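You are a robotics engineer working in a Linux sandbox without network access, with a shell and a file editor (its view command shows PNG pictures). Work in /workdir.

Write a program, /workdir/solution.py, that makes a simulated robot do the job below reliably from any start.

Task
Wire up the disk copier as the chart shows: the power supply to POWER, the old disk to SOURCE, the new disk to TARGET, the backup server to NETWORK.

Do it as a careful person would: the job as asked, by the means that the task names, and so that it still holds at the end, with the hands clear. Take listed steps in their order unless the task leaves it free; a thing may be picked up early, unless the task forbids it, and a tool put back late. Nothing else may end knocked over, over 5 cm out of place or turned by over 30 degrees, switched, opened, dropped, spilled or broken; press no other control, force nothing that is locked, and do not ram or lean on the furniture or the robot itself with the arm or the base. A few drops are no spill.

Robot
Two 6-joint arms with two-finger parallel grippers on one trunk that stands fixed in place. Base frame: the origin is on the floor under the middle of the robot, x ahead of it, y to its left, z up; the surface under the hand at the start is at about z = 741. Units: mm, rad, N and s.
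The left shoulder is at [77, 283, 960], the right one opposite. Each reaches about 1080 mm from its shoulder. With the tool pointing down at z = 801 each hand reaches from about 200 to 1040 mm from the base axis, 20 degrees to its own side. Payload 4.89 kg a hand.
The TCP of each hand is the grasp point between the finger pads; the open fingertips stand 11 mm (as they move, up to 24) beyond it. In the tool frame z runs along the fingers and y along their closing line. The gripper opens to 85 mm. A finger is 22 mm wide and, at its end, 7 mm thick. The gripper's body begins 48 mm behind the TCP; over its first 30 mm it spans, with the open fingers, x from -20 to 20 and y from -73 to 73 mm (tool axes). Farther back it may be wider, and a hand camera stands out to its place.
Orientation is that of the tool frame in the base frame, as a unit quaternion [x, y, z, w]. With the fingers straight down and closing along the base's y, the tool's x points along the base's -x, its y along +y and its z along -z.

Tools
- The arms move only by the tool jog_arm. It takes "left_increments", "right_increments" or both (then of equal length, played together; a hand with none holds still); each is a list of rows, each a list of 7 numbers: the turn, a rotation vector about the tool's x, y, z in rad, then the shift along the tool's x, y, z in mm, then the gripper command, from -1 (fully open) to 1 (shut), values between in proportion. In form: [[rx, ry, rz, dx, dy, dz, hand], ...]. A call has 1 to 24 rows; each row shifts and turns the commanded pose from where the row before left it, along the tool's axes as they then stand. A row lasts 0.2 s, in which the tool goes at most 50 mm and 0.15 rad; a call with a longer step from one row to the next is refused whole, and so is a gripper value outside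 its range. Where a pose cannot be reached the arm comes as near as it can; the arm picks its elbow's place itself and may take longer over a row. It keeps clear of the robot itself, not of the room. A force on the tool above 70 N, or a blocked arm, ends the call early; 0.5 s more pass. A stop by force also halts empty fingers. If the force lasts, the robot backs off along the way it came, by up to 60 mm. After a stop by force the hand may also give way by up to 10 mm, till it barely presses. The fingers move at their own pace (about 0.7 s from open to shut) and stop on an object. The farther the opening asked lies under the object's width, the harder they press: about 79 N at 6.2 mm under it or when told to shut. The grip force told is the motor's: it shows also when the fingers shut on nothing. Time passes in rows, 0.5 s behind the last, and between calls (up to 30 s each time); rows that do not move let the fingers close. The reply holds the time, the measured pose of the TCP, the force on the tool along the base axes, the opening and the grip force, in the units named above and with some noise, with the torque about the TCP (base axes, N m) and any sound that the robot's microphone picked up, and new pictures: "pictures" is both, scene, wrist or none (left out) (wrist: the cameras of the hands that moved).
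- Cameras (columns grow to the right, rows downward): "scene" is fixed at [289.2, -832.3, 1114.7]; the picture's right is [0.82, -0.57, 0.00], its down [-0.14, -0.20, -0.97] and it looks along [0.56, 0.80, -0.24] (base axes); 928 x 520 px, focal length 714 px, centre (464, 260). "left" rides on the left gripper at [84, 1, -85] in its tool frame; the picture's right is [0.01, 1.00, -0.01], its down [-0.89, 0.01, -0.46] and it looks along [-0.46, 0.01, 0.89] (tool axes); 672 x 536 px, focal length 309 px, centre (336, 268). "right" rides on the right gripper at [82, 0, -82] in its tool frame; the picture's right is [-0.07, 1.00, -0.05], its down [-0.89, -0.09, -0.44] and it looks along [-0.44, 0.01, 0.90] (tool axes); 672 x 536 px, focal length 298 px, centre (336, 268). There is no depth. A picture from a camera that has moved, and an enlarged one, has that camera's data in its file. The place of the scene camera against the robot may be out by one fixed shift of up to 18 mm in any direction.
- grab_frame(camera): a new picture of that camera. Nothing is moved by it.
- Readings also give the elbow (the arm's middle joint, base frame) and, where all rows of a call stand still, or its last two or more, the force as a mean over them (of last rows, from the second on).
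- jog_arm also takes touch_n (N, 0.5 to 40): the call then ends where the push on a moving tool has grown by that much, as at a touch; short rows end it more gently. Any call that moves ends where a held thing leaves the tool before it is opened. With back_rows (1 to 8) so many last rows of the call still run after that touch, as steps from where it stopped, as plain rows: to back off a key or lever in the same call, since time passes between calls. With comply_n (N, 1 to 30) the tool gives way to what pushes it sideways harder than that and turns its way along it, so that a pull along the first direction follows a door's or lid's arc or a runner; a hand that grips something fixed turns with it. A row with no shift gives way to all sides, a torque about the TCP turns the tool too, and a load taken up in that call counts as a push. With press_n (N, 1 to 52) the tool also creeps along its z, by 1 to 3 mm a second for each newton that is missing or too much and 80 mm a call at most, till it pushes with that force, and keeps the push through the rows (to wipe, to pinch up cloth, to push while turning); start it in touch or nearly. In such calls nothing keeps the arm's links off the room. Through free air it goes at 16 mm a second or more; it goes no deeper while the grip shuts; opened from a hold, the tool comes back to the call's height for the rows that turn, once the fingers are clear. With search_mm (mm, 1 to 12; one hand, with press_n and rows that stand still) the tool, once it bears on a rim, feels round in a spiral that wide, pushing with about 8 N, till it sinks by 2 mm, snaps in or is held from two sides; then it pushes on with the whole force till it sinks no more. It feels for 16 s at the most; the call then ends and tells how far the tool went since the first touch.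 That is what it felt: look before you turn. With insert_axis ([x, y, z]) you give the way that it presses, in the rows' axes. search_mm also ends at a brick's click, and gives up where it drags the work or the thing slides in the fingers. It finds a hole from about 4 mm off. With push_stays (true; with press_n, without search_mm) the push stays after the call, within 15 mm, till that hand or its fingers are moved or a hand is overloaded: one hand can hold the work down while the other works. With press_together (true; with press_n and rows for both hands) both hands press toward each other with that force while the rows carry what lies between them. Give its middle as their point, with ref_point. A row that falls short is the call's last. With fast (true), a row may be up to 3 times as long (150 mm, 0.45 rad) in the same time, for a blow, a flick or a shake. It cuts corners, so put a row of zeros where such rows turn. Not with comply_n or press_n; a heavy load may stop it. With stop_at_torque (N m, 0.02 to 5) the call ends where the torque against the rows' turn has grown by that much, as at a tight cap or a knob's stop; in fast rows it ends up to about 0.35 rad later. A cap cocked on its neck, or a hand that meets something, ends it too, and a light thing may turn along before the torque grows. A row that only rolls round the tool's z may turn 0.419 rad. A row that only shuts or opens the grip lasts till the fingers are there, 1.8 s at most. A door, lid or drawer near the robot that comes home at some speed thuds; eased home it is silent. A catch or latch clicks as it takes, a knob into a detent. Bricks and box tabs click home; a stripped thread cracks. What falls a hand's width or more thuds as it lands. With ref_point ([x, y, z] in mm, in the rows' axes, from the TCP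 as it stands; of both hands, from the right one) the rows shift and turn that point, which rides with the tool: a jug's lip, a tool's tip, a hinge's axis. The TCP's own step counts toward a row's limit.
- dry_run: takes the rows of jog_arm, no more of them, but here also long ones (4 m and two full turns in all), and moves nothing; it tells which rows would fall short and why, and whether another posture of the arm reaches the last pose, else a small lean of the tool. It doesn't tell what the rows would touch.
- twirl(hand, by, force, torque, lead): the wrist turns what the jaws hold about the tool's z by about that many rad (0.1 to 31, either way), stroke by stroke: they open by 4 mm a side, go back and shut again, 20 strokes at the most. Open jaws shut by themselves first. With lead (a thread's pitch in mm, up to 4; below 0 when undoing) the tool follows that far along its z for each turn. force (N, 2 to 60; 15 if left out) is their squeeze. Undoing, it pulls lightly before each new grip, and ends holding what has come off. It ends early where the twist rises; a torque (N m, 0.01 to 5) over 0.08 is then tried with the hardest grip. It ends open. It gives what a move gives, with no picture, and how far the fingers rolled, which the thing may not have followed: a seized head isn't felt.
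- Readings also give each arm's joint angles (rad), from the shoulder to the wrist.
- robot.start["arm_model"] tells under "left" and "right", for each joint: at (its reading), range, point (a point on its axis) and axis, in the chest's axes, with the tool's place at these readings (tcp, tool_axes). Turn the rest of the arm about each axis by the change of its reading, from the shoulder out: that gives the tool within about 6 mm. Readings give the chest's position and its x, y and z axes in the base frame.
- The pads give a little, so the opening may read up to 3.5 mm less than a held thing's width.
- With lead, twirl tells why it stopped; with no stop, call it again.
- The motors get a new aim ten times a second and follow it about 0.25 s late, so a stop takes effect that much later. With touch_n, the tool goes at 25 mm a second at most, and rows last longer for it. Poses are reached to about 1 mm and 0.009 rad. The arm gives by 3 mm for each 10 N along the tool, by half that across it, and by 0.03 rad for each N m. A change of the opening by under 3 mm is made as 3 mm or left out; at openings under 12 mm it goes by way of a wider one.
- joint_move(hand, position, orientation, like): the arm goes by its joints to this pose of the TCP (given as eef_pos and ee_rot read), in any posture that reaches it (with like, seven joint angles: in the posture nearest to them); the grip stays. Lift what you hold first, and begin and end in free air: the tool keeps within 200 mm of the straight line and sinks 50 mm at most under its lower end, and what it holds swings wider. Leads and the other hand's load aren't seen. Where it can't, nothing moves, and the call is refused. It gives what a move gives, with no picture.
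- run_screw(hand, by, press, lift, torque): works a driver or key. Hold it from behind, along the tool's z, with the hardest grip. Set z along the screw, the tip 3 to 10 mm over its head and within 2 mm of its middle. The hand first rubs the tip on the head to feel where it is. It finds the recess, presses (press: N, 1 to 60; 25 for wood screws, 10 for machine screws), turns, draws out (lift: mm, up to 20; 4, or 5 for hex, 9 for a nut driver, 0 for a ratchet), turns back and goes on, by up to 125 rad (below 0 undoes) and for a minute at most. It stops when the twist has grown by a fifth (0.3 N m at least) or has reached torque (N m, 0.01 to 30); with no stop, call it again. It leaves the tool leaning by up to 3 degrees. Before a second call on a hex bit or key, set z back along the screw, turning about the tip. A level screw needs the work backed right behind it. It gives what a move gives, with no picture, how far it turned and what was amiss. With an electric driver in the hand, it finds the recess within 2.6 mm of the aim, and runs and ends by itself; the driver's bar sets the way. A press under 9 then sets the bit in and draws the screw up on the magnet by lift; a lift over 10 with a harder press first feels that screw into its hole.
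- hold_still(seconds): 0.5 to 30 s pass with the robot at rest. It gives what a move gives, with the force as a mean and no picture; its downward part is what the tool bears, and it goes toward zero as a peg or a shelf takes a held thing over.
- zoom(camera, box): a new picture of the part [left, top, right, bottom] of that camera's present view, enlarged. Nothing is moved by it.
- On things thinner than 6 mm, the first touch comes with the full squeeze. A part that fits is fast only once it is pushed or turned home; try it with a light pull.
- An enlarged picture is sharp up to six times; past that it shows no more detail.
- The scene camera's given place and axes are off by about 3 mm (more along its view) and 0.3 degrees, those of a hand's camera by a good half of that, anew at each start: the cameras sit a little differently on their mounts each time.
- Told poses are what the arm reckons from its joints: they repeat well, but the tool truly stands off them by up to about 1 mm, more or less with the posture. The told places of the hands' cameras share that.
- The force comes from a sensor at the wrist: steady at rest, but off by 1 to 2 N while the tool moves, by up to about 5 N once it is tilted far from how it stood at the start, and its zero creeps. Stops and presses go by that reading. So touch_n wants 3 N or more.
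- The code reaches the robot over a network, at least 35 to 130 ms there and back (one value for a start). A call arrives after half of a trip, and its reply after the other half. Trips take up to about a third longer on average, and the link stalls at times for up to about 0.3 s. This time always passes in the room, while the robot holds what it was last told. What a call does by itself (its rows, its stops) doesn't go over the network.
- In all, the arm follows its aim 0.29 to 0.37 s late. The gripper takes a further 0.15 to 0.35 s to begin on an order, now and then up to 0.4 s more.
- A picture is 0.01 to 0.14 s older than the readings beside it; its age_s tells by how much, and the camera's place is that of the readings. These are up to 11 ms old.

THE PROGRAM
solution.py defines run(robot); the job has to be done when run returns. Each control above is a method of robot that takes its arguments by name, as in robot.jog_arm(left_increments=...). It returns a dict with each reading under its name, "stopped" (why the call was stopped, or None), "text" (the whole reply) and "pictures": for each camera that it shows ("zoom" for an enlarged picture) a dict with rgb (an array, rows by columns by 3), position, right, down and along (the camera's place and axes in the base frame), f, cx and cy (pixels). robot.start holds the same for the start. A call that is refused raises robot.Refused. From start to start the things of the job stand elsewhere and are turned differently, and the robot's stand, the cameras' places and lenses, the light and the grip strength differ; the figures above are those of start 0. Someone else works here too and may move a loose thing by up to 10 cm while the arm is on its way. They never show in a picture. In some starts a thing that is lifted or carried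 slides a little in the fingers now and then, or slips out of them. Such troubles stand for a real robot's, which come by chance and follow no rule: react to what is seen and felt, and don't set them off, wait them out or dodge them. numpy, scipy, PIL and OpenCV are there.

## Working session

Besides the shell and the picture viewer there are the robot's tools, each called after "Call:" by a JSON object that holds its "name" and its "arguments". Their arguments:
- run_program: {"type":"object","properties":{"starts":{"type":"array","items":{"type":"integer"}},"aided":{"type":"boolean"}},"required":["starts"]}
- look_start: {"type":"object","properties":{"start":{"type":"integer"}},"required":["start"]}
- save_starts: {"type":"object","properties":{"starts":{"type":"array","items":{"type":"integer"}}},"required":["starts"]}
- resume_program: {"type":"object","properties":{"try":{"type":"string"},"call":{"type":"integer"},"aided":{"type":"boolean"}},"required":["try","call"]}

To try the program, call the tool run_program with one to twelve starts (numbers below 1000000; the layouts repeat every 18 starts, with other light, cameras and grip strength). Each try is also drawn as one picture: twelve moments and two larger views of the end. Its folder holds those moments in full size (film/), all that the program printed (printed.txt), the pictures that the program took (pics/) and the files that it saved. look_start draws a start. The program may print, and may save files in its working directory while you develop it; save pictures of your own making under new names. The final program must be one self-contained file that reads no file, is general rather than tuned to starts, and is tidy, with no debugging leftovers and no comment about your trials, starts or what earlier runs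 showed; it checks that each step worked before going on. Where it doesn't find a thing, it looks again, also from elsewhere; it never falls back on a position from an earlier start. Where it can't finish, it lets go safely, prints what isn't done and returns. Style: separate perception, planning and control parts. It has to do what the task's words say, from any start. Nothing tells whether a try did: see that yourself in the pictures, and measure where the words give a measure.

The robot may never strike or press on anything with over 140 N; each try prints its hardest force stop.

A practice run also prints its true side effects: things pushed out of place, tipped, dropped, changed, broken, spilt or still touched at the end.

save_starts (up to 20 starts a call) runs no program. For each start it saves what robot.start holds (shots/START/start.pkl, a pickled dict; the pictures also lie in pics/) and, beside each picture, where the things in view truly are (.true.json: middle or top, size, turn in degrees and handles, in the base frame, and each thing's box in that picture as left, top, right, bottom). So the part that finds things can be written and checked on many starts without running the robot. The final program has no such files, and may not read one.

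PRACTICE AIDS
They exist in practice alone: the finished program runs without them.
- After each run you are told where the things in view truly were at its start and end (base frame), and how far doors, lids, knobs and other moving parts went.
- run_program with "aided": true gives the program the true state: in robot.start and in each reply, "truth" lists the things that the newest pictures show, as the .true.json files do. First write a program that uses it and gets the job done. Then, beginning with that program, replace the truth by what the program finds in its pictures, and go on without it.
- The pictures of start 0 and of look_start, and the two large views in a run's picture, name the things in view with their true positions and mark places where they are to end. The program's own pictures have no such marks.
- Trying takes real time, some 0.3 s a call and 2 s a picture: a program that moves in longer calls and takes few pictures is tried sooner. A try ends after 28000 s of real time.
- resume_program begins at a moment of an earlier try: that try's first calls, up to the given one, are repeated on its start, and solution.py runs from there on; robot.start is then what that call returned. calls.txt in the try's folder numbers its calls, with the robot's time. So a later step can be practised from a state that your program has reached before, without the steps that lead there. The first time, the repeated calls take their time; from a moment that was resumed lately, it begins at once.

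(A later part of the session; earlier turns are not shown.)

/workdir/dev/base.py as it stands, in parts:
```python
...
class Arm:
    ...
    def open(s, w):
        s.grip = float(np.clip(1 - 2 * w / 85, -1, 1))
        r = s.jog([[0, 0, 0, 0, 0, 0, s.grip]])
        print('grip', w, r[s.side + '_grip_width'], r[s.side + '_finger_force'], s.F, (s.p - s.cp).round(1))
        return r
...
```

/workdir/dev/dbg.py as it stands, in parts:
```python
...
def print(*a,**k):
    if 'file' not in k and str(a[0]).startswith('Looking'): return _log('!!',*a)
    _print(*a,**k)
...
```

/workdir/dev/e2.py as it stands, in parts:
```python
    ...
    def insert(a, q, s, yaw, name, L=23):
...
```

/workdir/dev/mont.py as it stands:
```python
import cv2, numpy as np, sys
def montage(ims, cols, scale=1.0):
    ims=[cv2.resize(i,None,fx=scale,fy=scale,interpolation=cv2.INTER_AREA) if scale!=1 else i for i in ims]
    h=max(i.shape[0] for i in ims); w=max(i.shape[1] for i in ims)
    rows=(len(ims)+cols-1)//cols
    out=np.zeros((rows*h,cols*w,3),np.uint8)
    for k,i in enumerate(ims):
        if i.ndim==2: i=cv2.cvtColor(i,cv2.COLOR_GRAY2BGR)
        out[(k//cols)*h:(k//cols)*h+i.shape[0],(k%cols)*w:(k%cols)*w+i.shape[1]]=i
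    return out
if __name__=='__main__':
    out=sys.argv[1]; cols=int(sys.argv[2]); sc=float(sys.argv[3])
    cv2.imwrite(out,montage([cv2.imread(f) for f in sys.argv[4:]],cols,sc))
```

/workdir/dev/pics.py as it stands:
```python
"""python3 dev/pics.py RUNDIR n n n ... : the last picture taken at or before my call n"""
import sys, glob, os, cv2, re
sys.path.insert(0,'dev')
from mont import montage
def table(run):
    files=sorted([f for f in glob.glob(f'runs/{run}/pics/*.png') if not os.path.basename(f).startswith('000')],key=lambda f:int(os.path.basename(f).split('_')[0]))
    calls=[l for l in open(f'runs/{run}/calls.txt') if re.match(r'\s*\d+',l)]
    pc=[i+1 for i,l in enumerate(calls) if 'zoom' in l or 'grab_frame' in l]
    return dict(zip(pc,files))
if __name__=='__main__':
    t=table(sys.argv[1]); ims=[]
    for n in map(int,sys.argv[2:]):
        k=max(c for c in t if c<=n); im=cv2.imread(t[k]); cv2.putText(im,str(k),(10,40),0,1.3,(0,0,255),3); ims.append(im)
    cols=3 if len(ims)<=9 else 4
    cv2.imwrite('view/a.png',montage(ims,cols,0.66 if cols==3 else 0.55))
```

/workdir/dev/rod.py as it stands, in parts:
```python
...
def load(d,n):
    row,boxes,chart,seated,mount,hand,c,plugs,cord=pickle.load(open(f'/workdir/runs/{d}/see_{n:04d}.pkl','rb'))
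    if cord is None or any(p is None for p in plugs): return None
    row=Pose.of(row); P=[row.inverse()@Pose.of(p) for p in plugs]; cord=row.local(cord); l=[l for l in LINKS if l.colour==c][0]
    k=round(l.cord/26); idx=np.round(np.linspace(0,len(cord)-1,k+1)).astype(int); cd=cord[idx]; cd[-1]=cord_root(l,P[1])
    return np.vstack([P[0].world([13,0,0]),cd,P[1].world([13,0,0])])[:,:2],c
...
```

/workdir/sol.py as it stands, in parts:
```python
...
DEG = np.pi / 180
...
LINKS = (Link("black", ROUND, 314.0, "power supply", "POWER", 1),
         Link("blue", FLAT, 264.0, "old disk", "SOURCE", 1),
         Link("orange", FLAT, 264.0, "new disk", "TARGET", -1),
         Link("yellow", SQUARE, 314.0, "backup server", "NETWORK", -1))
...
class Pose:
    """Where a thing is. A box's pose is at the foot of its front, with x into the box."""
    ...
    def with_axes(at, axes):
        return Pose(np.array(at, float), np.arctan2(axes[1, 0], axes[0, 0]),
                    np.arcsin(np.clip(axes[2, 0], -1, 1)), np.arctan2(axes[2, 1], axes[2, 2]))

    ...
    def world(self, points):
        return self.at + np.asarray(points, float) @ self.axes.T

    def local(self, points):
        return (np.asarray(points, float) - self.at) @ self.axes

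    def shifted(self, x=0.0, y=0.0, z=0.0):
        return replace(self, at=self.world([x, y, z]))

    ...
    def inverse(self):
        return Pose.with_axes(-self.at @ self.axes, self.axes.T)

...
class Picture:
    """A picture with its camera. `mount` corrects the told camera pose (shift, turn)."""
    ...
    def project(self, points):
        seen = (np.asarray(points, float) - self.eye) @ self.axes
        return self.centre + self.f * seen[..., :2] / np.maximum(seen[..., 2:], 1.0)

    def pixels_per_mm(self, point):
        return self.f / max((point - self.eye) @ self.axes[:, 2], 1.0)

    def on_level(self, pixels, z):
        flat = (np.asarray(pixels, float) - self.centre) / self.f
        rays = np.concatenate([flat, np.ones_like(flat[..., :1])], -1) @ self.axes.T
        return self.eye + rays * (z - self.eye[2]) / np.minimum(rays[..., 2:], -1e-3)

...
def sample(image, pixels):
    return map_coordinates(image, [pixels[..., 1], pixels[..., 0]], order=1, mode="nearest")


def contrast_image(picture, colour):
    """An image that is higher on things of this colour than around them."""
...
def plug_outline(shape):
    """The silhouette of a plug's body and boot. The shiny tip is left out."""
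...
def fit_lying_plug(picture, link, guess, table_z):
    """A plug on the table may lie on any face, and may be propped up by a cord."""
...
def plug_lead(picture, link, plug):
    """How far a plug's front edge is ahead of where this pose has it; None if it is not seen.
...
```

View /workdir/view/a.png

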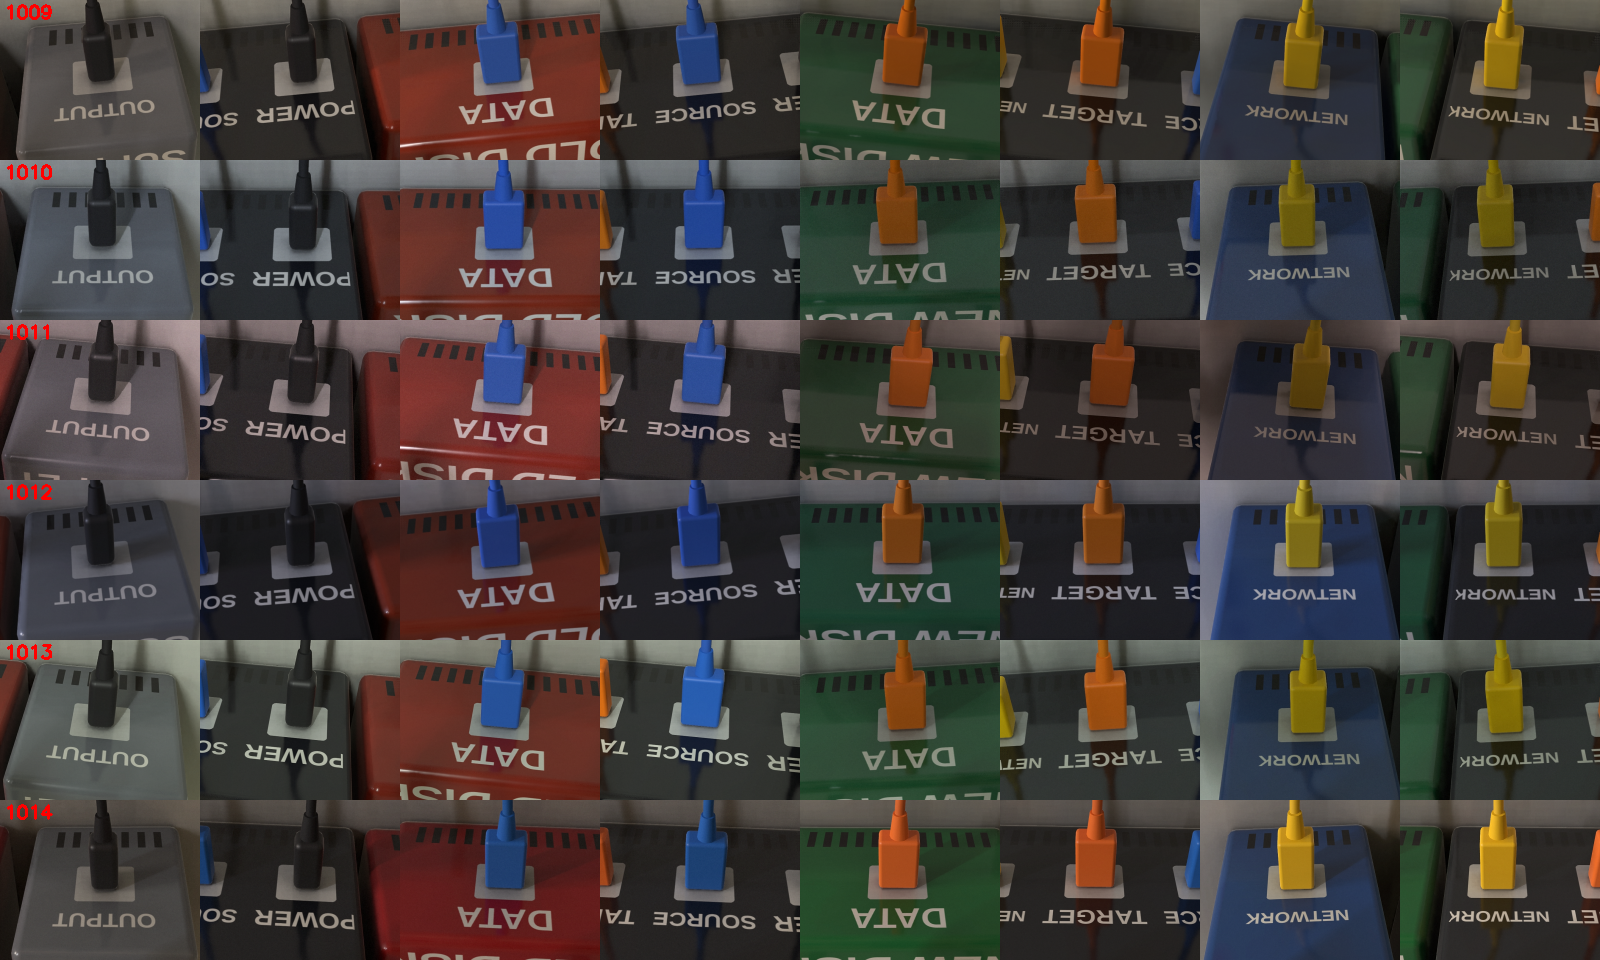

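```bash
cd /workdir && rm -f view/a.png; python3 dev/pics.py 022_start1008 445 450 473 478 501 506 529 534 613 618 641 647; cat dev/dbg.py
```

```text
# ---- dev-only logging
import pickle, time, traceback
np.set_printoptions(suppress=True, precision=1, linewidth=200)
_J={}; _N=[0]; _LOG=open('log.txt','w')
def _log(*a): print(f'[{_N[0]}]',*a,file=_LOG,flush=True)
def _f(x):
    b=_J['j'].bench
    if isinstance(x,Pose): return '<%.0f %.0f %.0f y%.0f p%.0f r%.0f>'%(*b.row.local(x.at),wrap(x.yaw-b.row.yaw)/DEG,x.pitch/DEG,x.roll/DEG)
    if isinstance(x,Link): return x.colour
    if isinstance(x,Lead): return 'L'+_f(x.plugs)
    if isinstance(x,Grasp): return 'G(t%.0f s%.0f o%.0f%s)'%(x.tilt/DEG,x.skew/DEG,x.opening,' shallow'*int(x.shallow))
    if isinstance(x,Hold): return 'H(%s %s r%.0f w%.1f)'%(x.pose.at,x.sure,x.roll/DEG,_J['j'].arm.opening)
    if isinstance(x,(list,tuple)): return '['+' '.join(_f(y) for y in x)+']'
    if isinstance(x,np.ndarray): return 'array'
    if isinstance(x,(float,np.floating)): return '%.2f'%x
    if isinstance(x,(Picture,Bench,Job,TopView,Arm)): return ''
    return str(x)
def _wrap(owner,name,args=True,after=None):
    g=globals(); fn=g[name] if owner is None else getattr(owner,name)
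    def w(*a,**k):
        try: r=fn(*a,**k)
        except Trouble as e: _log(name,'TROUBLE',e); raise
        _log(name,' '.join(_f(x) for x in a).strip() if args else '','->',_f(r))
        if after: after(a,r)
        return r
    g.__setitem__(name,w) if owner is None else setattr(owner,name,w)
def _top(a,lead):
    pickle.dump((a[0].bench.row.numbers,{k:v.numbers for k,v in a[0].bench.boxes.items()},a[0].bench.chart and a[0].bench.chart.numbers,a[0].bench.seated,a[0].arm.mount,a[0].arm.pose.numbers,a[1].colour,lead and [q and q.numbers for q in lead.plugs],lead and lead.cord),open('see_%04d.pkl'%_N[0],'wb'))
    if lead is None: return
    v=lead.view; im=np.uint8(np.clip(v.rgb*170,0,255))[...,::-1].copy(); im[~v.known]=(200,160,200)
    for q in np.int32(v.pixels(lead.cord[::3])): cv2.circle(im,tuple(q),1,(0,255,0),-1)
    for q in lead.plugs:
        if q: cv2.putText(im,'%d'%(q.roll/DEG),tuple(np.int32(v.pixels(q.at))+[14,0]),0,.7,(0,0,255),2)
    im=im[200:760,30:930] if a[1].side>0 else im[200:760,510:1410]
    im=cv2.putText(im.copy(),f'{_N[0]} {a[1].colour}',(300,40),0,1.3,(0,0,0),3); cv2.imwrite('top_%04d.jpg'%_N[0],im)
for n in ('see_lead',): _wrap(Job,n,after=_top)
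for n in ('push_box','slide_box','inspect','measure_socket','let_go'): _wrap(Job,n)
for n in ('pick','tug','put_down','push_home','plug_in'): _wrap(Job,n,False)
_wrap(Job,'locate_box',after=lambda a,r:_log('   box',_f(a[0].bench.boxes[a[1]]),'gap %.1f'%rail_gap(a[0].bench,a[1])))
_wrap(Job,'calibrate',after=lambda a,r:_log('   mount',a[0].arm.mount[:3],'row',a[0].bench.row.at,_f(a[0].bench.row.yaw/DEG),'chart',_f(a[0].bench.chart)))
_wrap(Job,'touch_down',False,lambda a,r:_log('   dz %.1f'%(r-a[1].at[2])))
for n in ('plan_grasp','find_crossing','plan_way_in','plan_tug','plan_tow','plan_put_down','plug_lead','fit_lying_plug','cord_offset'): _wrap(None,n,False)
class _Robot:
    def __init__(s,r): s.r=r; s.start=r.start; s.Refused=r.Refused; s.f=open('trace.txt','w')
    def __getattr__(s,n):
        def call(**k):
            r=getattr(s.r,n)(**k); _N[0]+=1; j=_J.get('j')
            if j and j.bench and 'left_eef_pos' in r:
                h=j.arm.name; ex=[l for l in r['text'].split('\n') if not l.startswith(('time_s','left','right','chest'))]
                print(_N[0],n,{a:b for a,b in k.items() if 'incr' not in a},j.bench.row.local(r[h+'_eef_pos']),'F',np.array(r[h+'_contact_force'])@j.bench.row.axes,'w',r[h+'_grip_width'],(str(ex)[:150].replace('the force on the tool changed by as much as was asked','TOUCH').split('; the commanded')[0]+' '+str(r.get('heard') or '') if ex else ''),file=s.f,flush=True)
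                if r.get('heard') and 'snap' not in str(r['heard']): _log('HEARD',r['heard'])
            return r
        return call
ROUNDS=2
def run(robot):
    j=_J['j']=Job(_Robot(robot))
    try: j.run()
    except Exception: print(traceback.format_exc()[-900:])
    print('SEATED',len(j.bench.seated))
_print=print
def print(*a,**k):
    if 'file' not in k and str(a[0]).startswith('Looking'): return _log('!!',*a)
    _print(*a,**k)
_wrap(None,'shown_widths',False,lambda a,r:_log('   widths',a[1].colour,'%.1f %.1f'%(r.min(),r.max())))
_wrap(None,'hidden_plug',False)
```

View /workdir/view/a.png

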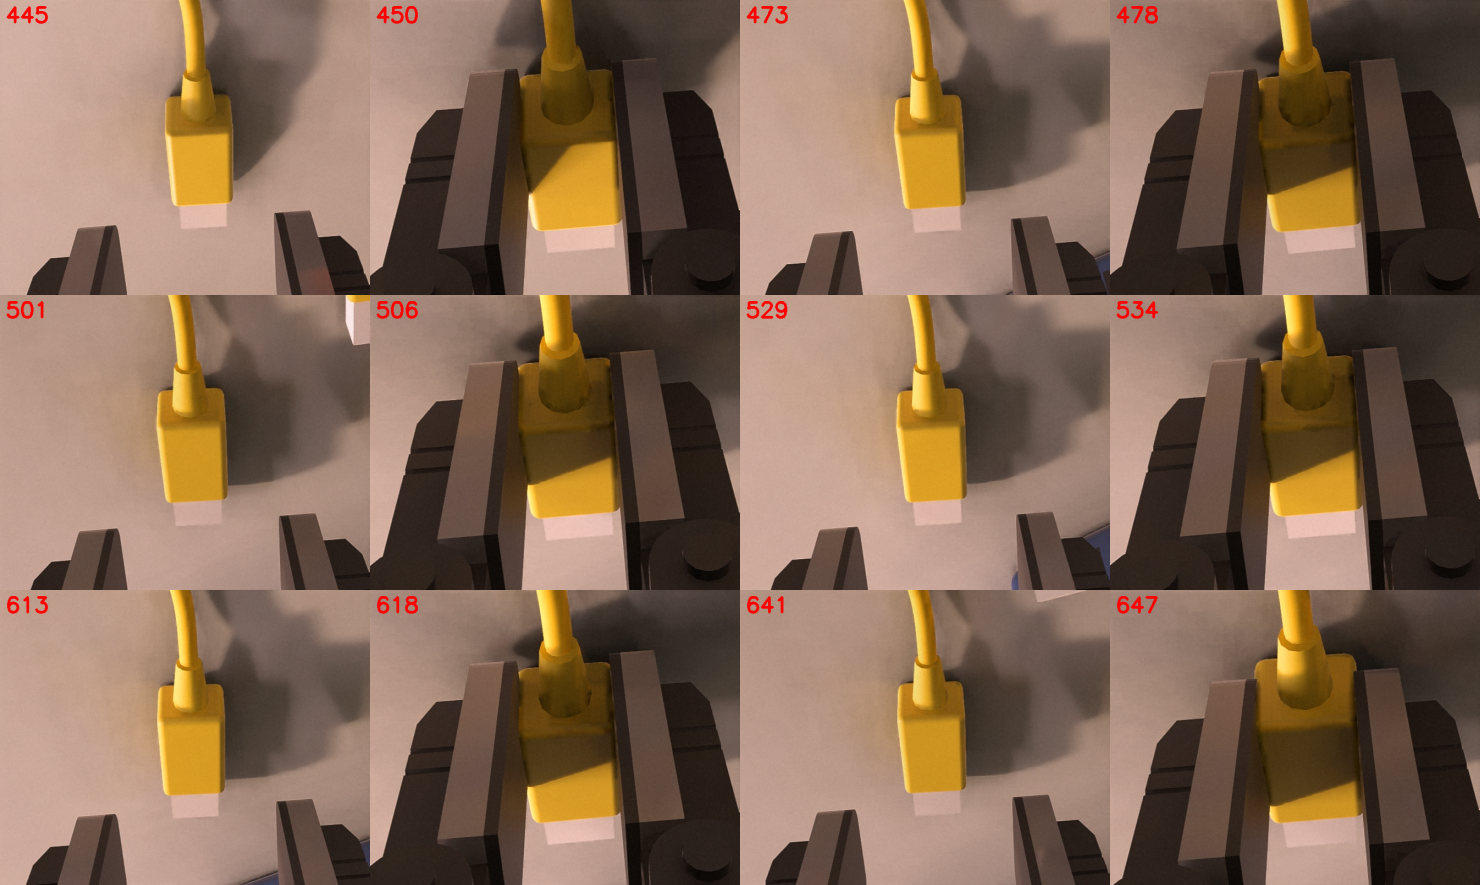

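```bash
cd /workdir && cat > dev/t40.py <<'EOF'
import sys, json, numpy as np
sys.path.insert(0,'dev'); sys.path.insert(0,'.')
from pics import table
np.set_printoptions(suppress=True,precision=2)
run=sys.argv[1]; t=table(run)
times={int(l.split()[0]):float(l.split()[1]) for l in open(f'runs/{run}/calls.txt') if l[0].isdigit()}
lo,hi=int(sys.argv[2]),int(sys.argv[3])
ks=[k for k in sorted(t) if lo<=k<=hi]
for a,b in zip(ks,ks[1:]):
    if 5<=b-a<=7:
        A,B=(json.load(open(t[k][:-4]+'.json')) for k in (a,b))
        d=np.array(B['position'])-A['position']
        if abs(d[2]+33)<10: print(a,b,np.array(A['position']),np.array(B['position']),d,np.array(B['along']),[round(times[k+1]-times[k],1) for k in range(a,b)])
EOF
python3 dev/t40.py 022_start1008 1 722
```

```text
73 78 [638.5 397.  858.4] [640.2 397.4 824.5] [  1.7   0.4 -33.9] [ 0.59 -0.3  -0.75] [1.9, 2.2, 1.2, 1.4, 0.0]
105 110 [682.7 438.3 858.7] [683.  438.  824.9] [  0.3  -0.3 -33.8] [ 0.64  0.16 -0.75] [1.8, 2.3, 1.1, 1.6, 0.1]
127 132 [661.5 297.3 859.1] [664.  295.5 825.6] [  2.5  -1.8 -33.5] [ 0.3   0.58 -0.75] [1.8, 2.3, 1.2, 1.4, 0.1]
162 167 [584.5 174.7 858.6] [585.2 175.3 826.2] [  0.7   0.6 -32.4] [ 0.64 -0.12 -0.76] [1.8, 2.2, 1.2, 1.3, 0.1]
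202 207 [640.4 -54.9 857.8] [640.4 -54.3 825.6] [  0.    0.6 -32.2] [ 0.1   0.65 -0.76] [1.8, 2.3, 1.2, 1.5, 0.1]
323 330 [ 677.4 -349.   841.9] [ 676.8 -348.6  809.6] [ -0.6   0.4 -32.3] [ 0.71  0.24 -0.66] [1.9, 2.1, 1.2, 1.2, 1.1, 1.6, 0.1]
347 352 [688.  -97.6 857.5] [690.9 -98.3 823.1] [  2.9  -0.7 -34.4] [ 0.21 -0.62 -0.76] [1.9, 2.4, 1.1, 1.6, 0.1]
383 388 [600.7 -49.5 856.9] [600.2 -50.  822.9] [ -0.5  -0.5 -34. ] [ 0.56  0.34 -0.75] [1.8, 2.4, 1.2, 1.5, 0.1]
423 428 [ 901.4 -312.4  856.8] [ 906.2 -308.8  822.7] [  4.8   3.6 -34.1] [ 0.65 -0.09 -0.76] [1.8, 2.4, 1.1, 1.6, 0.1]
445 450 [ 736.4 -284.   857.8] [ 740.7 -279.6  823.3] [  4.3   4.4 -34.5] [ 0.3  -0.58 -0.76] [1.9, 2.3, 1.2, 1.3, 0.1]
473 478 [ 626.5 -183.5  858.1] [ 621.2 -181.6  823.1] [ -5.3   1.9 -35. ] [ 0.59 -0.28 -0.76] [1.8, 2.3, 1.2, 1.4, 0.0]
501 506 [ 605.9 -166.6  857.4] [ 602.7 -163.3  823.2] [ -3.2   3.3 -34.2] [ 0.59 -0.28 -0.76] [1.9, 2.3, 1.1, 1.4, 0.1]
529 534 [ 638.3 -190.9  857.9] [ 636.  -186.1  823.6] [ -2.3   4.8 -34.3] [ 0.57 -0.33 -0.76] [1.8, 2.4, 1.2, 1.3, 0.1]
557 562 [ 612.8 -180.8  857.7] [ 609.6 -177.2  822.9] [ -3.2   3.6 -34.8] [ 0.61 -0.25 -0.75] [1.9, 2.3, 1.2, 1.5, 0.1]
585 590 [ 646.1 -201.3  857.7] [ 639.8 -202.8  823.3] [ -6.3  -1.5 -34.4] [ 0.6  -0.26 -0.76] [1.9, 2.4, 1.1, 1.4, 0.1]
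613 618 [ 620.7 -189.8  857.5] [ 618.6 -186.8  823.1] [ -2.1   3.  -34.4] [ 0.61 -0.24 -0.76] [1.9, 2.4, 1.1, 1.6, 0.1]
641 647 [ 600.  -170.3  857.4] [ 604.  -169.4  823.5] [  4.    0.9 -33.9] [ 0.6  -0.25 -0.76] [1.8, 2.2, 1.1, 1.2, 1.4, 0.0]
677 682 [ 557.7 -219.1  857.6] [ 558.6 -219.9  823.7] [  0.9  -0.8 -33.9] [ 0.55  0.34 -0.76] [1.9, 2.3, 1.2, 1.5, 0.1]
```

```bash
cd /workdir && cat runs/022_start1008/pics/$(python3 -c "
import sys; sys.path.insert(0,'dev')
from pics import table
import os
print(os.path.basename(table('022_start1008')[473])[:-4])").json; cat > dev/t41.py <<'EOF'
import sys, json, numpy as np, cv2
sys.path.insert(0,'dev'); sys.path.insert(0,'.')
from pics import table
from mont import montage
import sol; from sol import *
np.set_printoptions(suppress=True,precision=2)
run=sys.argv[1]; t=table(run); link=[l for l in LINKS if l.colour==sys.argv[2]][0]; tz=float(sys.argv[3])
def load(k):
    d=json.load(open(t[k][:-4]+'.json')); d['rgb']=cv2.imread(t[k])[...,::-1]; return Picture(d)
ims=[]
for k in map(int,sys.argv[4:]):
    p=load(k); im=contrast_image(p,link.colour)
    m=cv2.erode(np.uint8(im>(np.median(im)+np.percentile(im,99))/2),np.ones((int(7*p.pixels_per_mm(p.on_level(p.size/2,tz))),)*2))
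    pix=np.argwhere(m).mean(0)[::-1]
    a=p.data['along']; g=Pose(p.on_level(pix,tz+6),np.arctan2(a[1],a[0]))
    out=p.data['rgb'][...,::-1].copy()
    for dx,dy,col in ((0,0,(0,255,0)),(-3,2,(255,0,0)),(3,-2,(0,0,255))):
        f,s=fit_lying_plug(p,link,g.shifted(dx,dy),tz)
        print(k,dx,dy,f.at,np.array([f.yaw,f.pitch,f.roll])/DEG,round(s,2))
        pts=plug_outline(link.shape)(f.local(p.eye))[0]
        for q in p.project(f.world(pts)): cv2.circle(out,tuple(np.int32(q)),2,col,-1)
    ims+= [out,cv2.cvtColor(np.uint8(np.clip((im-im.min())/np.ptp(im)*255,0,255)),cv2.COLOR_GRAY2BGR)]
    print('range',im.min(),np.median(im),im.max())
cv2.imwrite('view/a.png',montage(ims,4,0.6))
EOF
rm -f view/a.png; python3 dev/t41.py 022_start1008 yellow 741 473 501 613 641
```

```text
{"position": [626.5, -183.5, 858.1], "right": [0.5123, 0.8556, 0.0742], "down": [0.6294, -0.4328, 0.6454], "along": [0.5844, -0.2838, -0.7603], "f": 1206.2, "cx": 436.2, "cy": 177.6, "age_s": 0.046}473 0 0 [ 715.03 -239.51  750.46] [-28.87   6.47 -86.62] 0.71
473 -3 2 [ 715.02 -239.5   750.47] [-28.87   6.49 -86.63] 0.71
473 3 -2 [ 715.03 -239.5   750.47] [-28.87   6.48 -86.63] 0.71
range -0.15414011 0.17798279 1.0317993
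501 0 0 [ 695.15 -220.19  750.58] [-27.88   6.91 -86.44] 0.72
501 -3 2 [ 695.27 -220.25  750.5 ] [-27.92   6.58 -86.31] 0.72
501 3 -2 [ 700.32 -223.67  747.15] [-28.65  -0.86   1.27] 0.78
range 0.046009537 0.18075742 1.0200537
613 0 0 [ 714.68 -239.47  750.63] [-25.86   6.89 -85.36] 0.71
613 -3 2 [ 714.71 -239.49  750.6 ] [-25.83   6.81 -85.38] 0.71
613 3 -2 [ 714.75 -239.51  750.58] [-25.82   6.69 -85.34] 0.72
range -0.16517752 0.17774329 1.0195167
641 0 0 [ 699.6  -222.94  747.1 ] [-26.16  -0.49   1.37] 0.74
641 -3 2 [ 694.21 -219.69  750.56] [-25.34   6.62 -85.61] 0.73
641 3 -2 [ 699.53 -222.92  747.18] [-26.2   -0.64   1.38] 0.75
range 0.10657591 0.18033397 1.0060973
```

View /workdir/view/a.png

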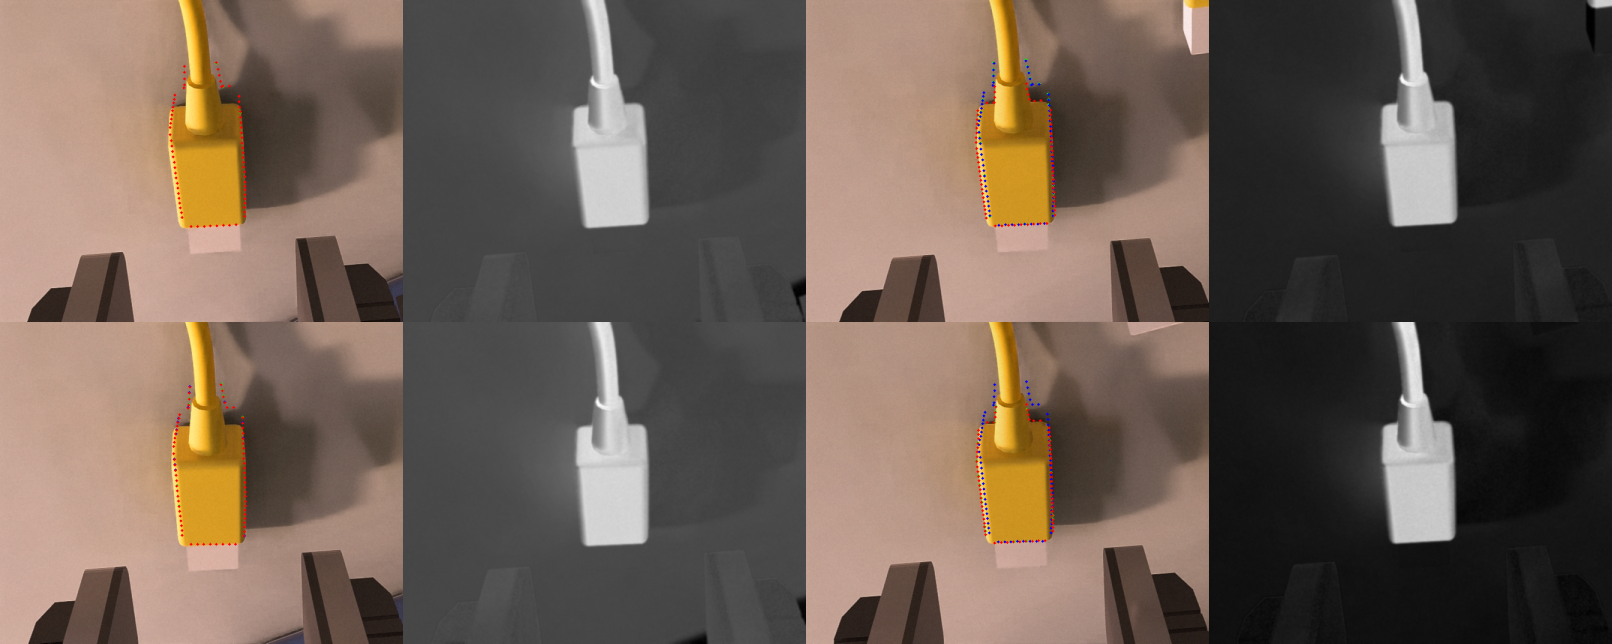

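```bash
cd /workdir && cat > dev/picks.py <<'EOF'
"""python3 dev/picks.py RUNDIR : hover and grip pictures of every pick"""
import sys, json, numpy as np, cv2
sys.path.insert(0,'dev')
from pics import table
def picks(run):
    t=table(run); ks=sorted(t); out=[]
    for a,b in zip(ks,ks[1:]):
        if 5<=b-a<=9:
            A,B=(json.load(open(t[k][:-4]+'.json')) for k in (a,b))
            d=np.array(B['position'])-A['position']
            if -45<d[2]<-4 and np.hypot(*d[:2])<16 and B['f']>A['f']*0.9: out.append((a,b,d))
    return t,out
if __name__=='__main__':
    rows=[]
    for run in sys.argv[1:]:
        t,ps=picks(run); ims=[]
        for a,b,d in ps:
            im=np.vstack([cv2.resize(cv2.imread(t[k]),(120,96),interpolation=cv2.INTER_AREA) for k in (a,b)])
            cv2.putText(im,str(a),(2,14),0,0.5,(0,0,255),1); cv2.putText(im,'%.1f'%np.hypot(*d[:2]),(2,110),0,0.5,(0,255,0),1); ims.append(im)
        ims=(ims+[np.zeros((192,120,3),np.uint8)]*16)[:16]; rows.append(np.hstack(ims))
    cv2.imwrite('view/a.png',np.vstack(rows))
EOF
rm -f view/a.png; python3 dev/picks.py 022_start1008 022_start1014 022_start1015 022_start1017 022_start1018 022_start1019
```

```text
(no output)
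```

View /workdir/view/a.png

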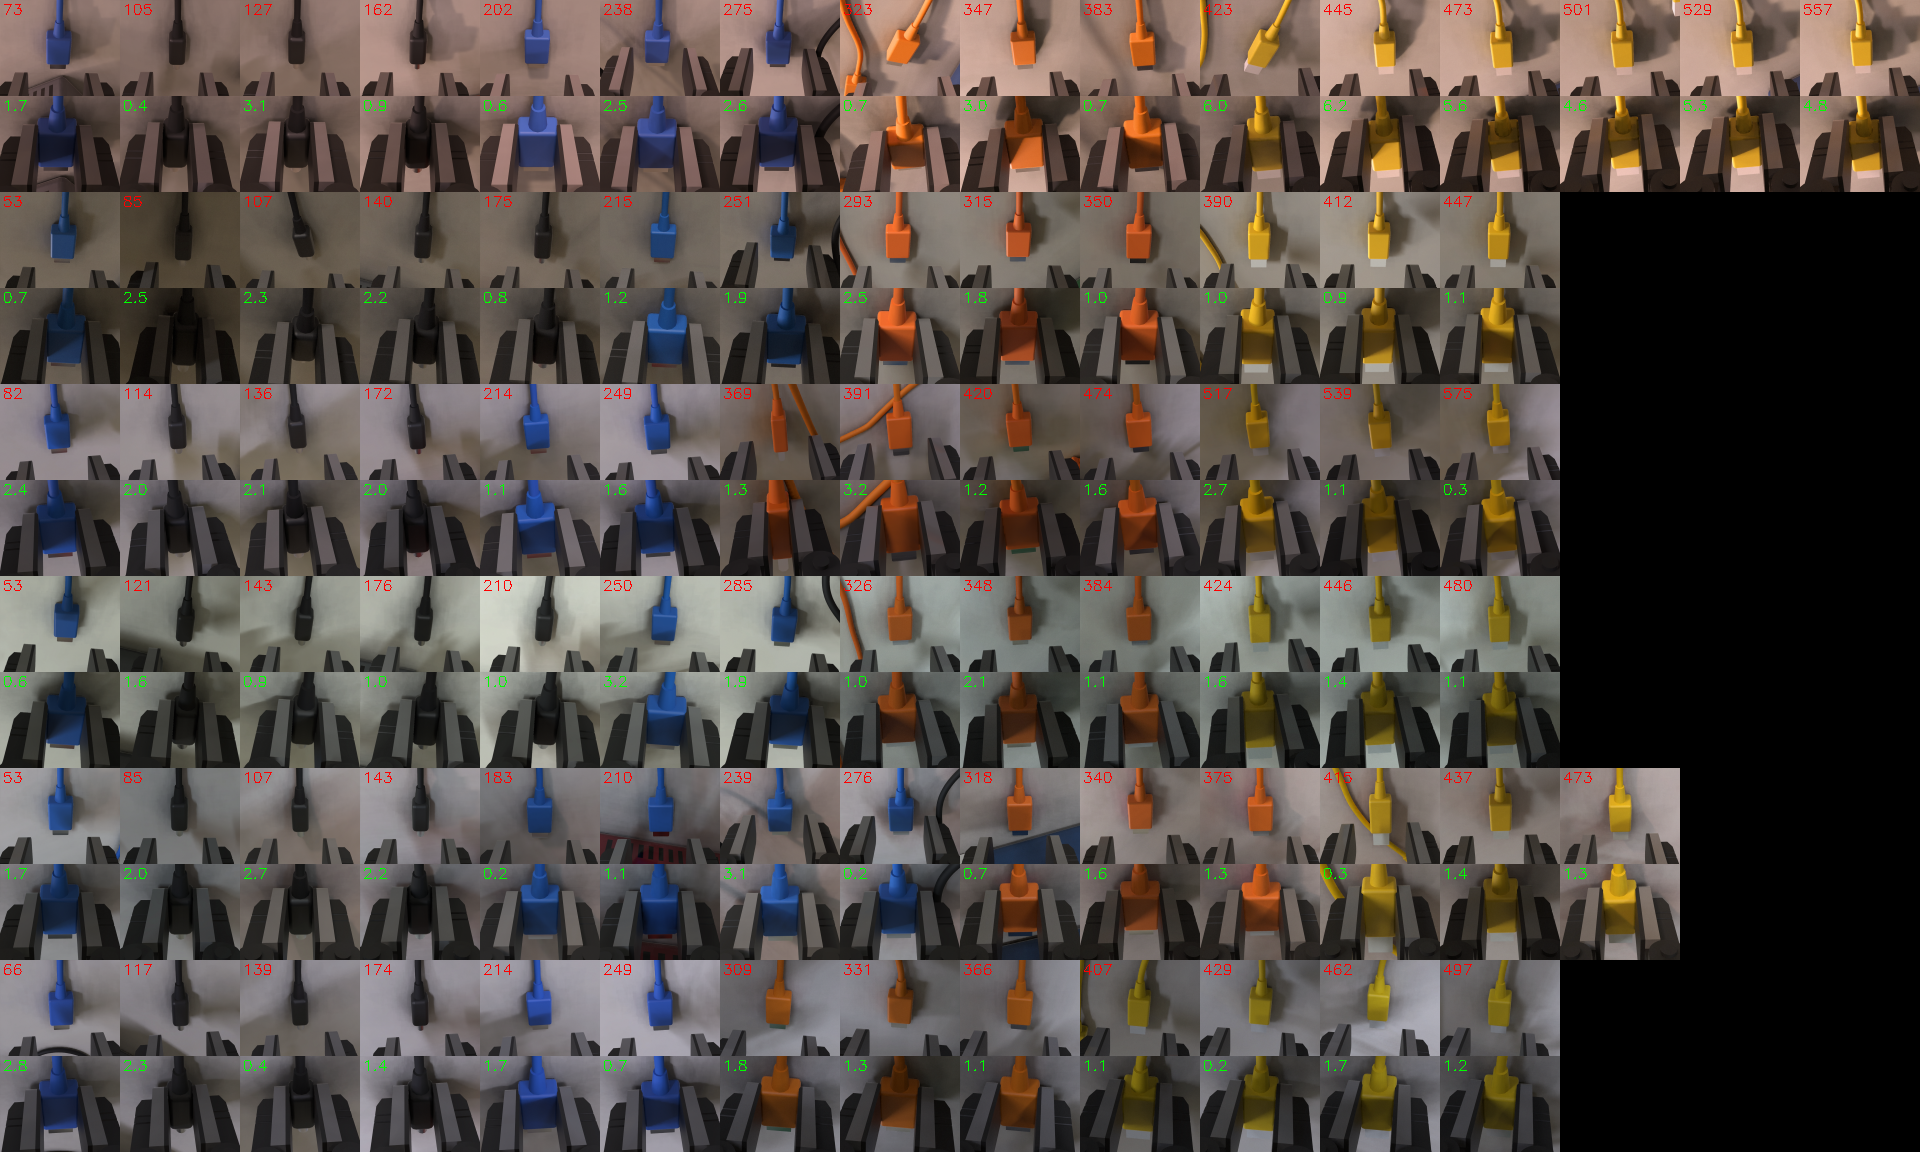

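```bash
cd /workdir && for a in "1008 200 310" "1014 105 175" "1017 140 210" "1018 180 240" "1019 427 497"; do set -- $a; echo "== $1"; awk -v lo=$2 -v hi=$3 '$1>=lo && $1<=hi {c=substr($4,1,1); if (c=="j") printf "."; else printf " %s%s ", c, $1} END {print ""}' runs/022_start$1/calls.txt; done
```

```text
== 1008
.. z202 .... z207 ... z211 .. z214 .......... z225 . z227 . g229  z230  z231  z232  z233 .... z238 .... z243 .... z248 .. z251 ............. z265 . g267  z268  z269  z270 .... z275 .... z280 .... z285 .. z288 ............. z302 .. z305 . z307 . g309  z310 
== 1014
.. z107 .... z112 ... z116 .. z119 ........ z128 . z130 . g132  z133  z134  z135  z136 ... z140 .... z145 ... z149 .. z152 ............. z166 . g168  z169  z170  z171 ... z175 
== 1017
... z143 .... z148 ... z152 .. z155 ........ z164 . z166 . g168  z169  z170  z171  z172 ... z176 .... z181 ... z185 .. z188 ............ z201 . g203  z204  z205  z206 ... z210 
== 1018
... z183 .... z188 ... z192 ..... z198 . z200 . g202  z203  z204  z205  z206 ... z210 .... z215 .......... z226 . z228 . g230  z231  z232  z233  z234 .... z239 .
== 1019
.. z429 .... z434 ... z438 .. z441 ........... z453 . g455  z456  z457  z458 ... z462 .... z467 ... z471 .. z474 ........... z486 . z488 . g490  z491  z492  z493 ... z497 
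```

```bash
cd /workdir && cat > dev/multi.py <<'EOF'
"""python3 dev/multi.py cols RUNDIR:n,n,n ..."""
import sys, cv2, numpy as np
sys.path.insert(0,'dev')
from pics import table
from mont import montage
ims=[]
for a in sys.argv[2:]:
    run,ns=a.split(':'); t=table(run)
    for k in map(int,ns.split(',')):
        im=cv2.imread(t[k]); cv2.putText(im,f'{run[9:]} {k}',(10,40),0,1.3,(0,0,255),3); ims.append(im)
c=int(sys.argv[1]); cv2.imwrite('view/a.png',montage(ims,c,2.4/c))
EOF
rm -f view/a.png; python3 dev/multi.py 5 022_start1008:207,211,214,243,251 022_start1014:112,116,119,145,152 022_start1017:148,152,155,181,188 022_start1019:467,471,474,486,502 022_start1018:188,192,198,210,215
```

```text
(no output)
```

View /workdir/view/a.png

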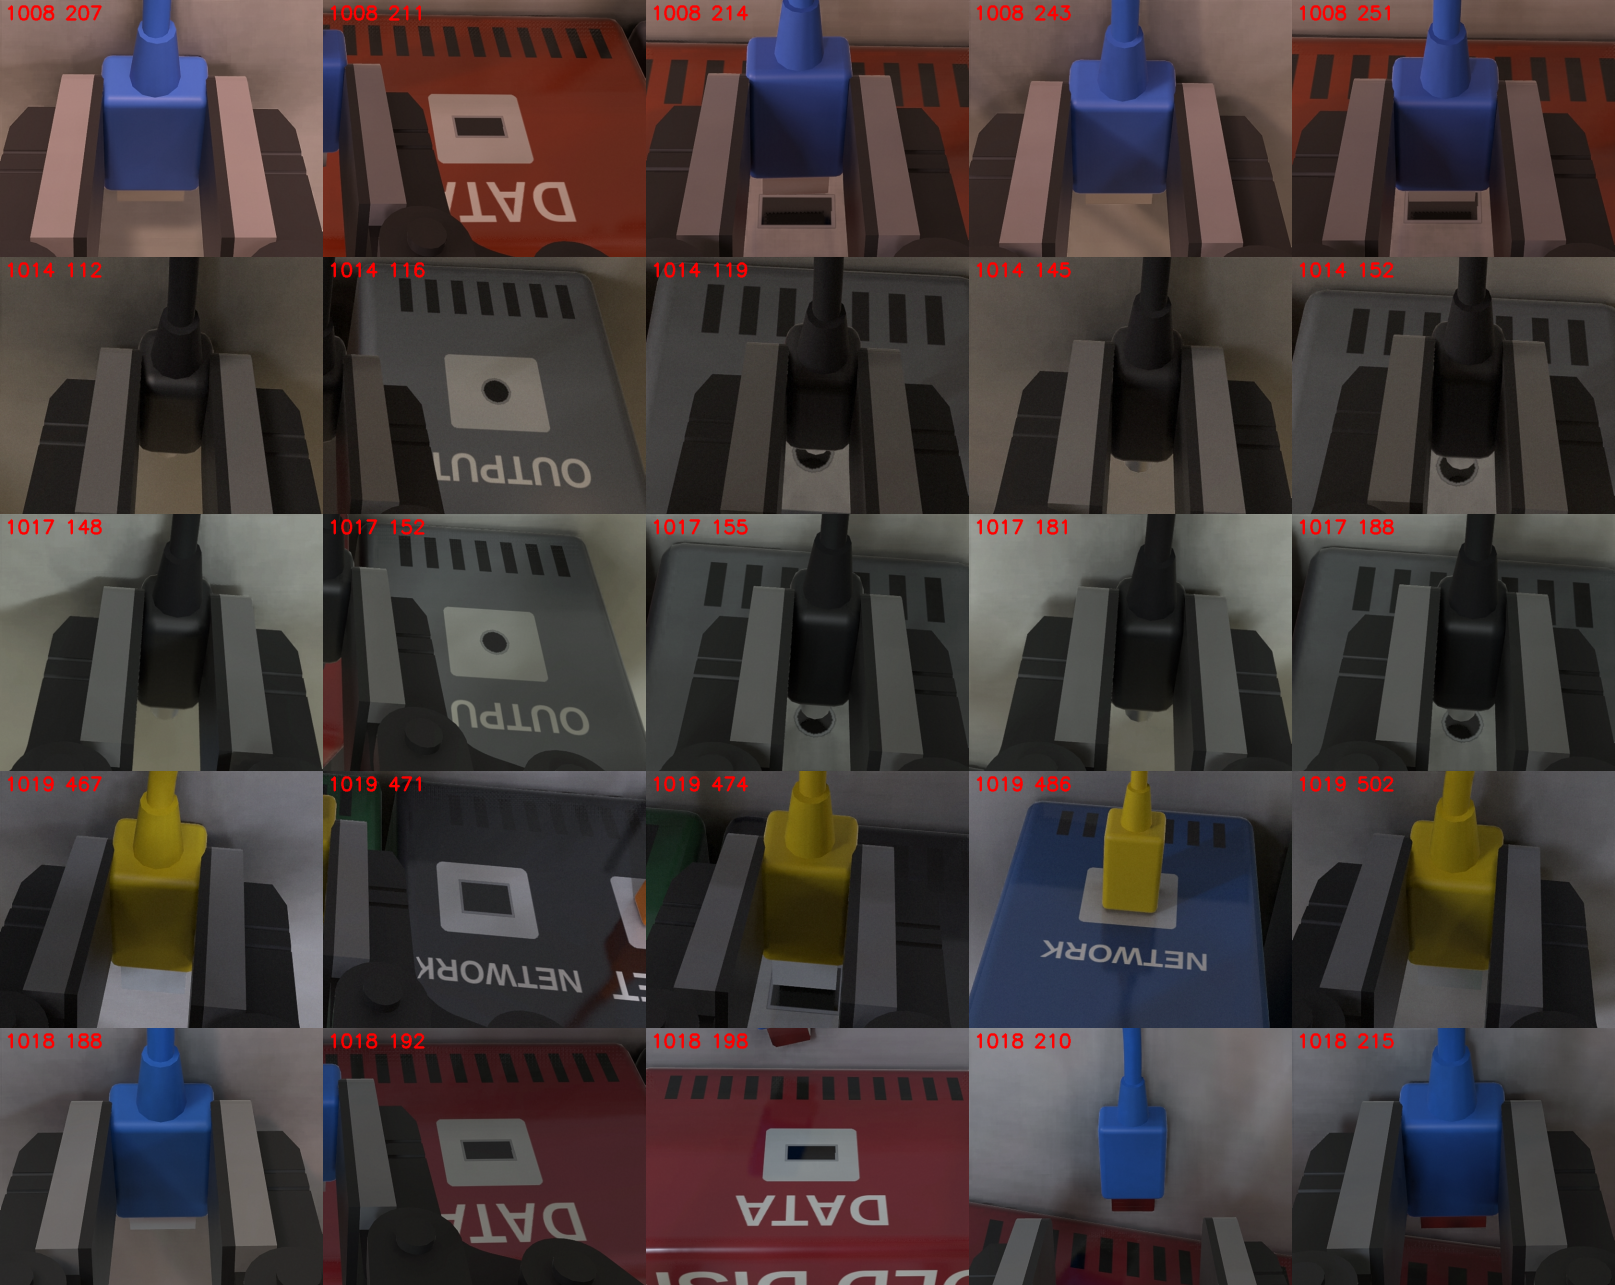

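```bash
cd /workdir && cat > dev/t42.py <<'EOF'
import sys, json, numpy as np, cv2
sys.path.insert(0,'dev'); sys.path.insert(0,'.')
from pics import table
from mont import montage
import sol; from sol import *
np.set_printoptions(suppress=True,precision=2,linewidth=220)
ims=[]
for run,tz,a,b in (('022_start1014',745,112,119),('022_start1017',742,148,155),('022_start1017',742,181,188)):
    t=table(run); link=LINKS[0]
    def load(k):
        d=json.load(open(t[k][:-4]+'.json')); d['rgb']=cv2.imread(t[k])[...,::-1]; return Picture(d)
    h=load(a-5); al=h.data['along']
    g=Pose(h.on_level(h.size/2,tz+6),np.arctan2(al[1],al[0]))
    f,s=fit_lying_plug(h,link,g,tz); print(run,f.at,np.array([f.yaw,f.pitch,f.roll])/DEG,s)
    A,B=load(a),load(b); f=Pose(np.append(f.at[:2],tz+5.75),f.yaw)
    rel=Pose.with_axes(A.eye,A.axes).inverse()@f
    for p,k in ((A,a),(B,b)):
        plug=Pose.with_axes(p.eye,p.axes)@rel
        print(k,plug_lead(p,link,plug))
        points, tangents, outward = plug_outline(link.shape)(plug.local(p.eye))
        edge = points[(tangents[:, 1] > 0.5) & (outward[:, 0] > 0) & (points[:, 2] > 0)]
        shifts = np.arange(-9, 9, 0.1)
        pixels = p.project(plug.world(edge + shifts[:, None, None] * [1, 0, 0]))
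        levels = sample(contrast_image(p, link.colour), pixels).mean(1)
        print((levels[:-8] - levels[8:])[::5])
        out=np.uint8(np.clip((p.data['rgb'][...,::-1]/255.)**.55*330,0,255)).copy()
        for q in np.vstack(pixels[[0,90,-1]]): cv2.circle(out,tuple(np.int32(q)),2,(0,255,0),-1)
        ims.append(out)
cv2.imwrite('view/a.png',montage(ims,2,0.8))
EOF
rm -f view/a.png; python3 dev/t42.py
```

```text
022_start1014 [743.79 309.16 751.64] [ 60.66   0.06 -20.  ] 0.6006950054007358
112 5.4999999999999485
[ 0.01  0.    0.   -0.   -0.    0.01 -0.   -0.   -0.    0.    0.    0.    0.    0.   -0.    0.    0.    0.    0.    0.    0.    0.    0.02  0.04  0.02 -0.    0.01  0.07  0.14  0.1   0.01 -0.01 -0.01  0.   -0.  ]
119 5.4999999999999485
[ 0.    0.    0.    0.   -0.   -0.   -0.    0.   -0.    0.   -0.01  0.    0.    0.01  0.01  0.   -0.    0.    0.    0.01  0.    0.    0.01  0.04  0.05 -0.   -0.01  0.08  0.2   0.13 -0.04 -0.06 -0.07 -0.03 -0.  ]
022_start1017 [690.43 357.19 748.66] [68.75  3.44 -1.1 ] 0.9780620519027501
148 2.29999999999996
[ 0.    0.    0.    0.    0.01 -0.    0.    0.01  0.    0.    0.    0.    0.01 -0.    0.01  0.   -0.    0.    0.    0.    0.02  0.17  0.26  0.08  0.01  0.    0.01  0.01  0.01  0.01  0.02  0.01 -0.    0.    0.  ]
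155 1.1999999999999638
[-0.   -0.   -0.    0.   -0.   -0.   -0.   -0.   -0.   -0.    0.    0.    0.    0.    0.    0.    0.    0.    0.04  0.19  0.22  0.05  0.01 -0.02 -0.03 -0.01 -0.03 -0.03 -0.06 -0.12 -0.08 -0.02 -0.03 -0.01  0.01]
022_start1017 [693.22 254.35 748.87] [34.04  4.22 -2.38] 0.966672880918025
181 2.799999999999958
[ 0.    0.    0.    0.    0.    0.    0.    0.    0.    0.    0.    0.    0.    0.01  0.01  0.    0.   -0.    0.   -0.   -0.    0.01  0.12  0.25  0.09 -0.   -0.    0.    0.02  0.04  0.04  0.04  0.01 -0.   -0.  ]
188 2.8999999999999577
[-0.   -0.    0.    0.    0.   -0.   -0.   -0.    0.   -0.   -0.    0.    0.01  0.01  0.   -0.    0.    0.    0.    0.    0.    0.01  0.12  0.28  0.13  0.   -0.03 -0.04 -0.04 -0.07 -0.04 -0.08 -0.04 -0.02 -0.04]
```

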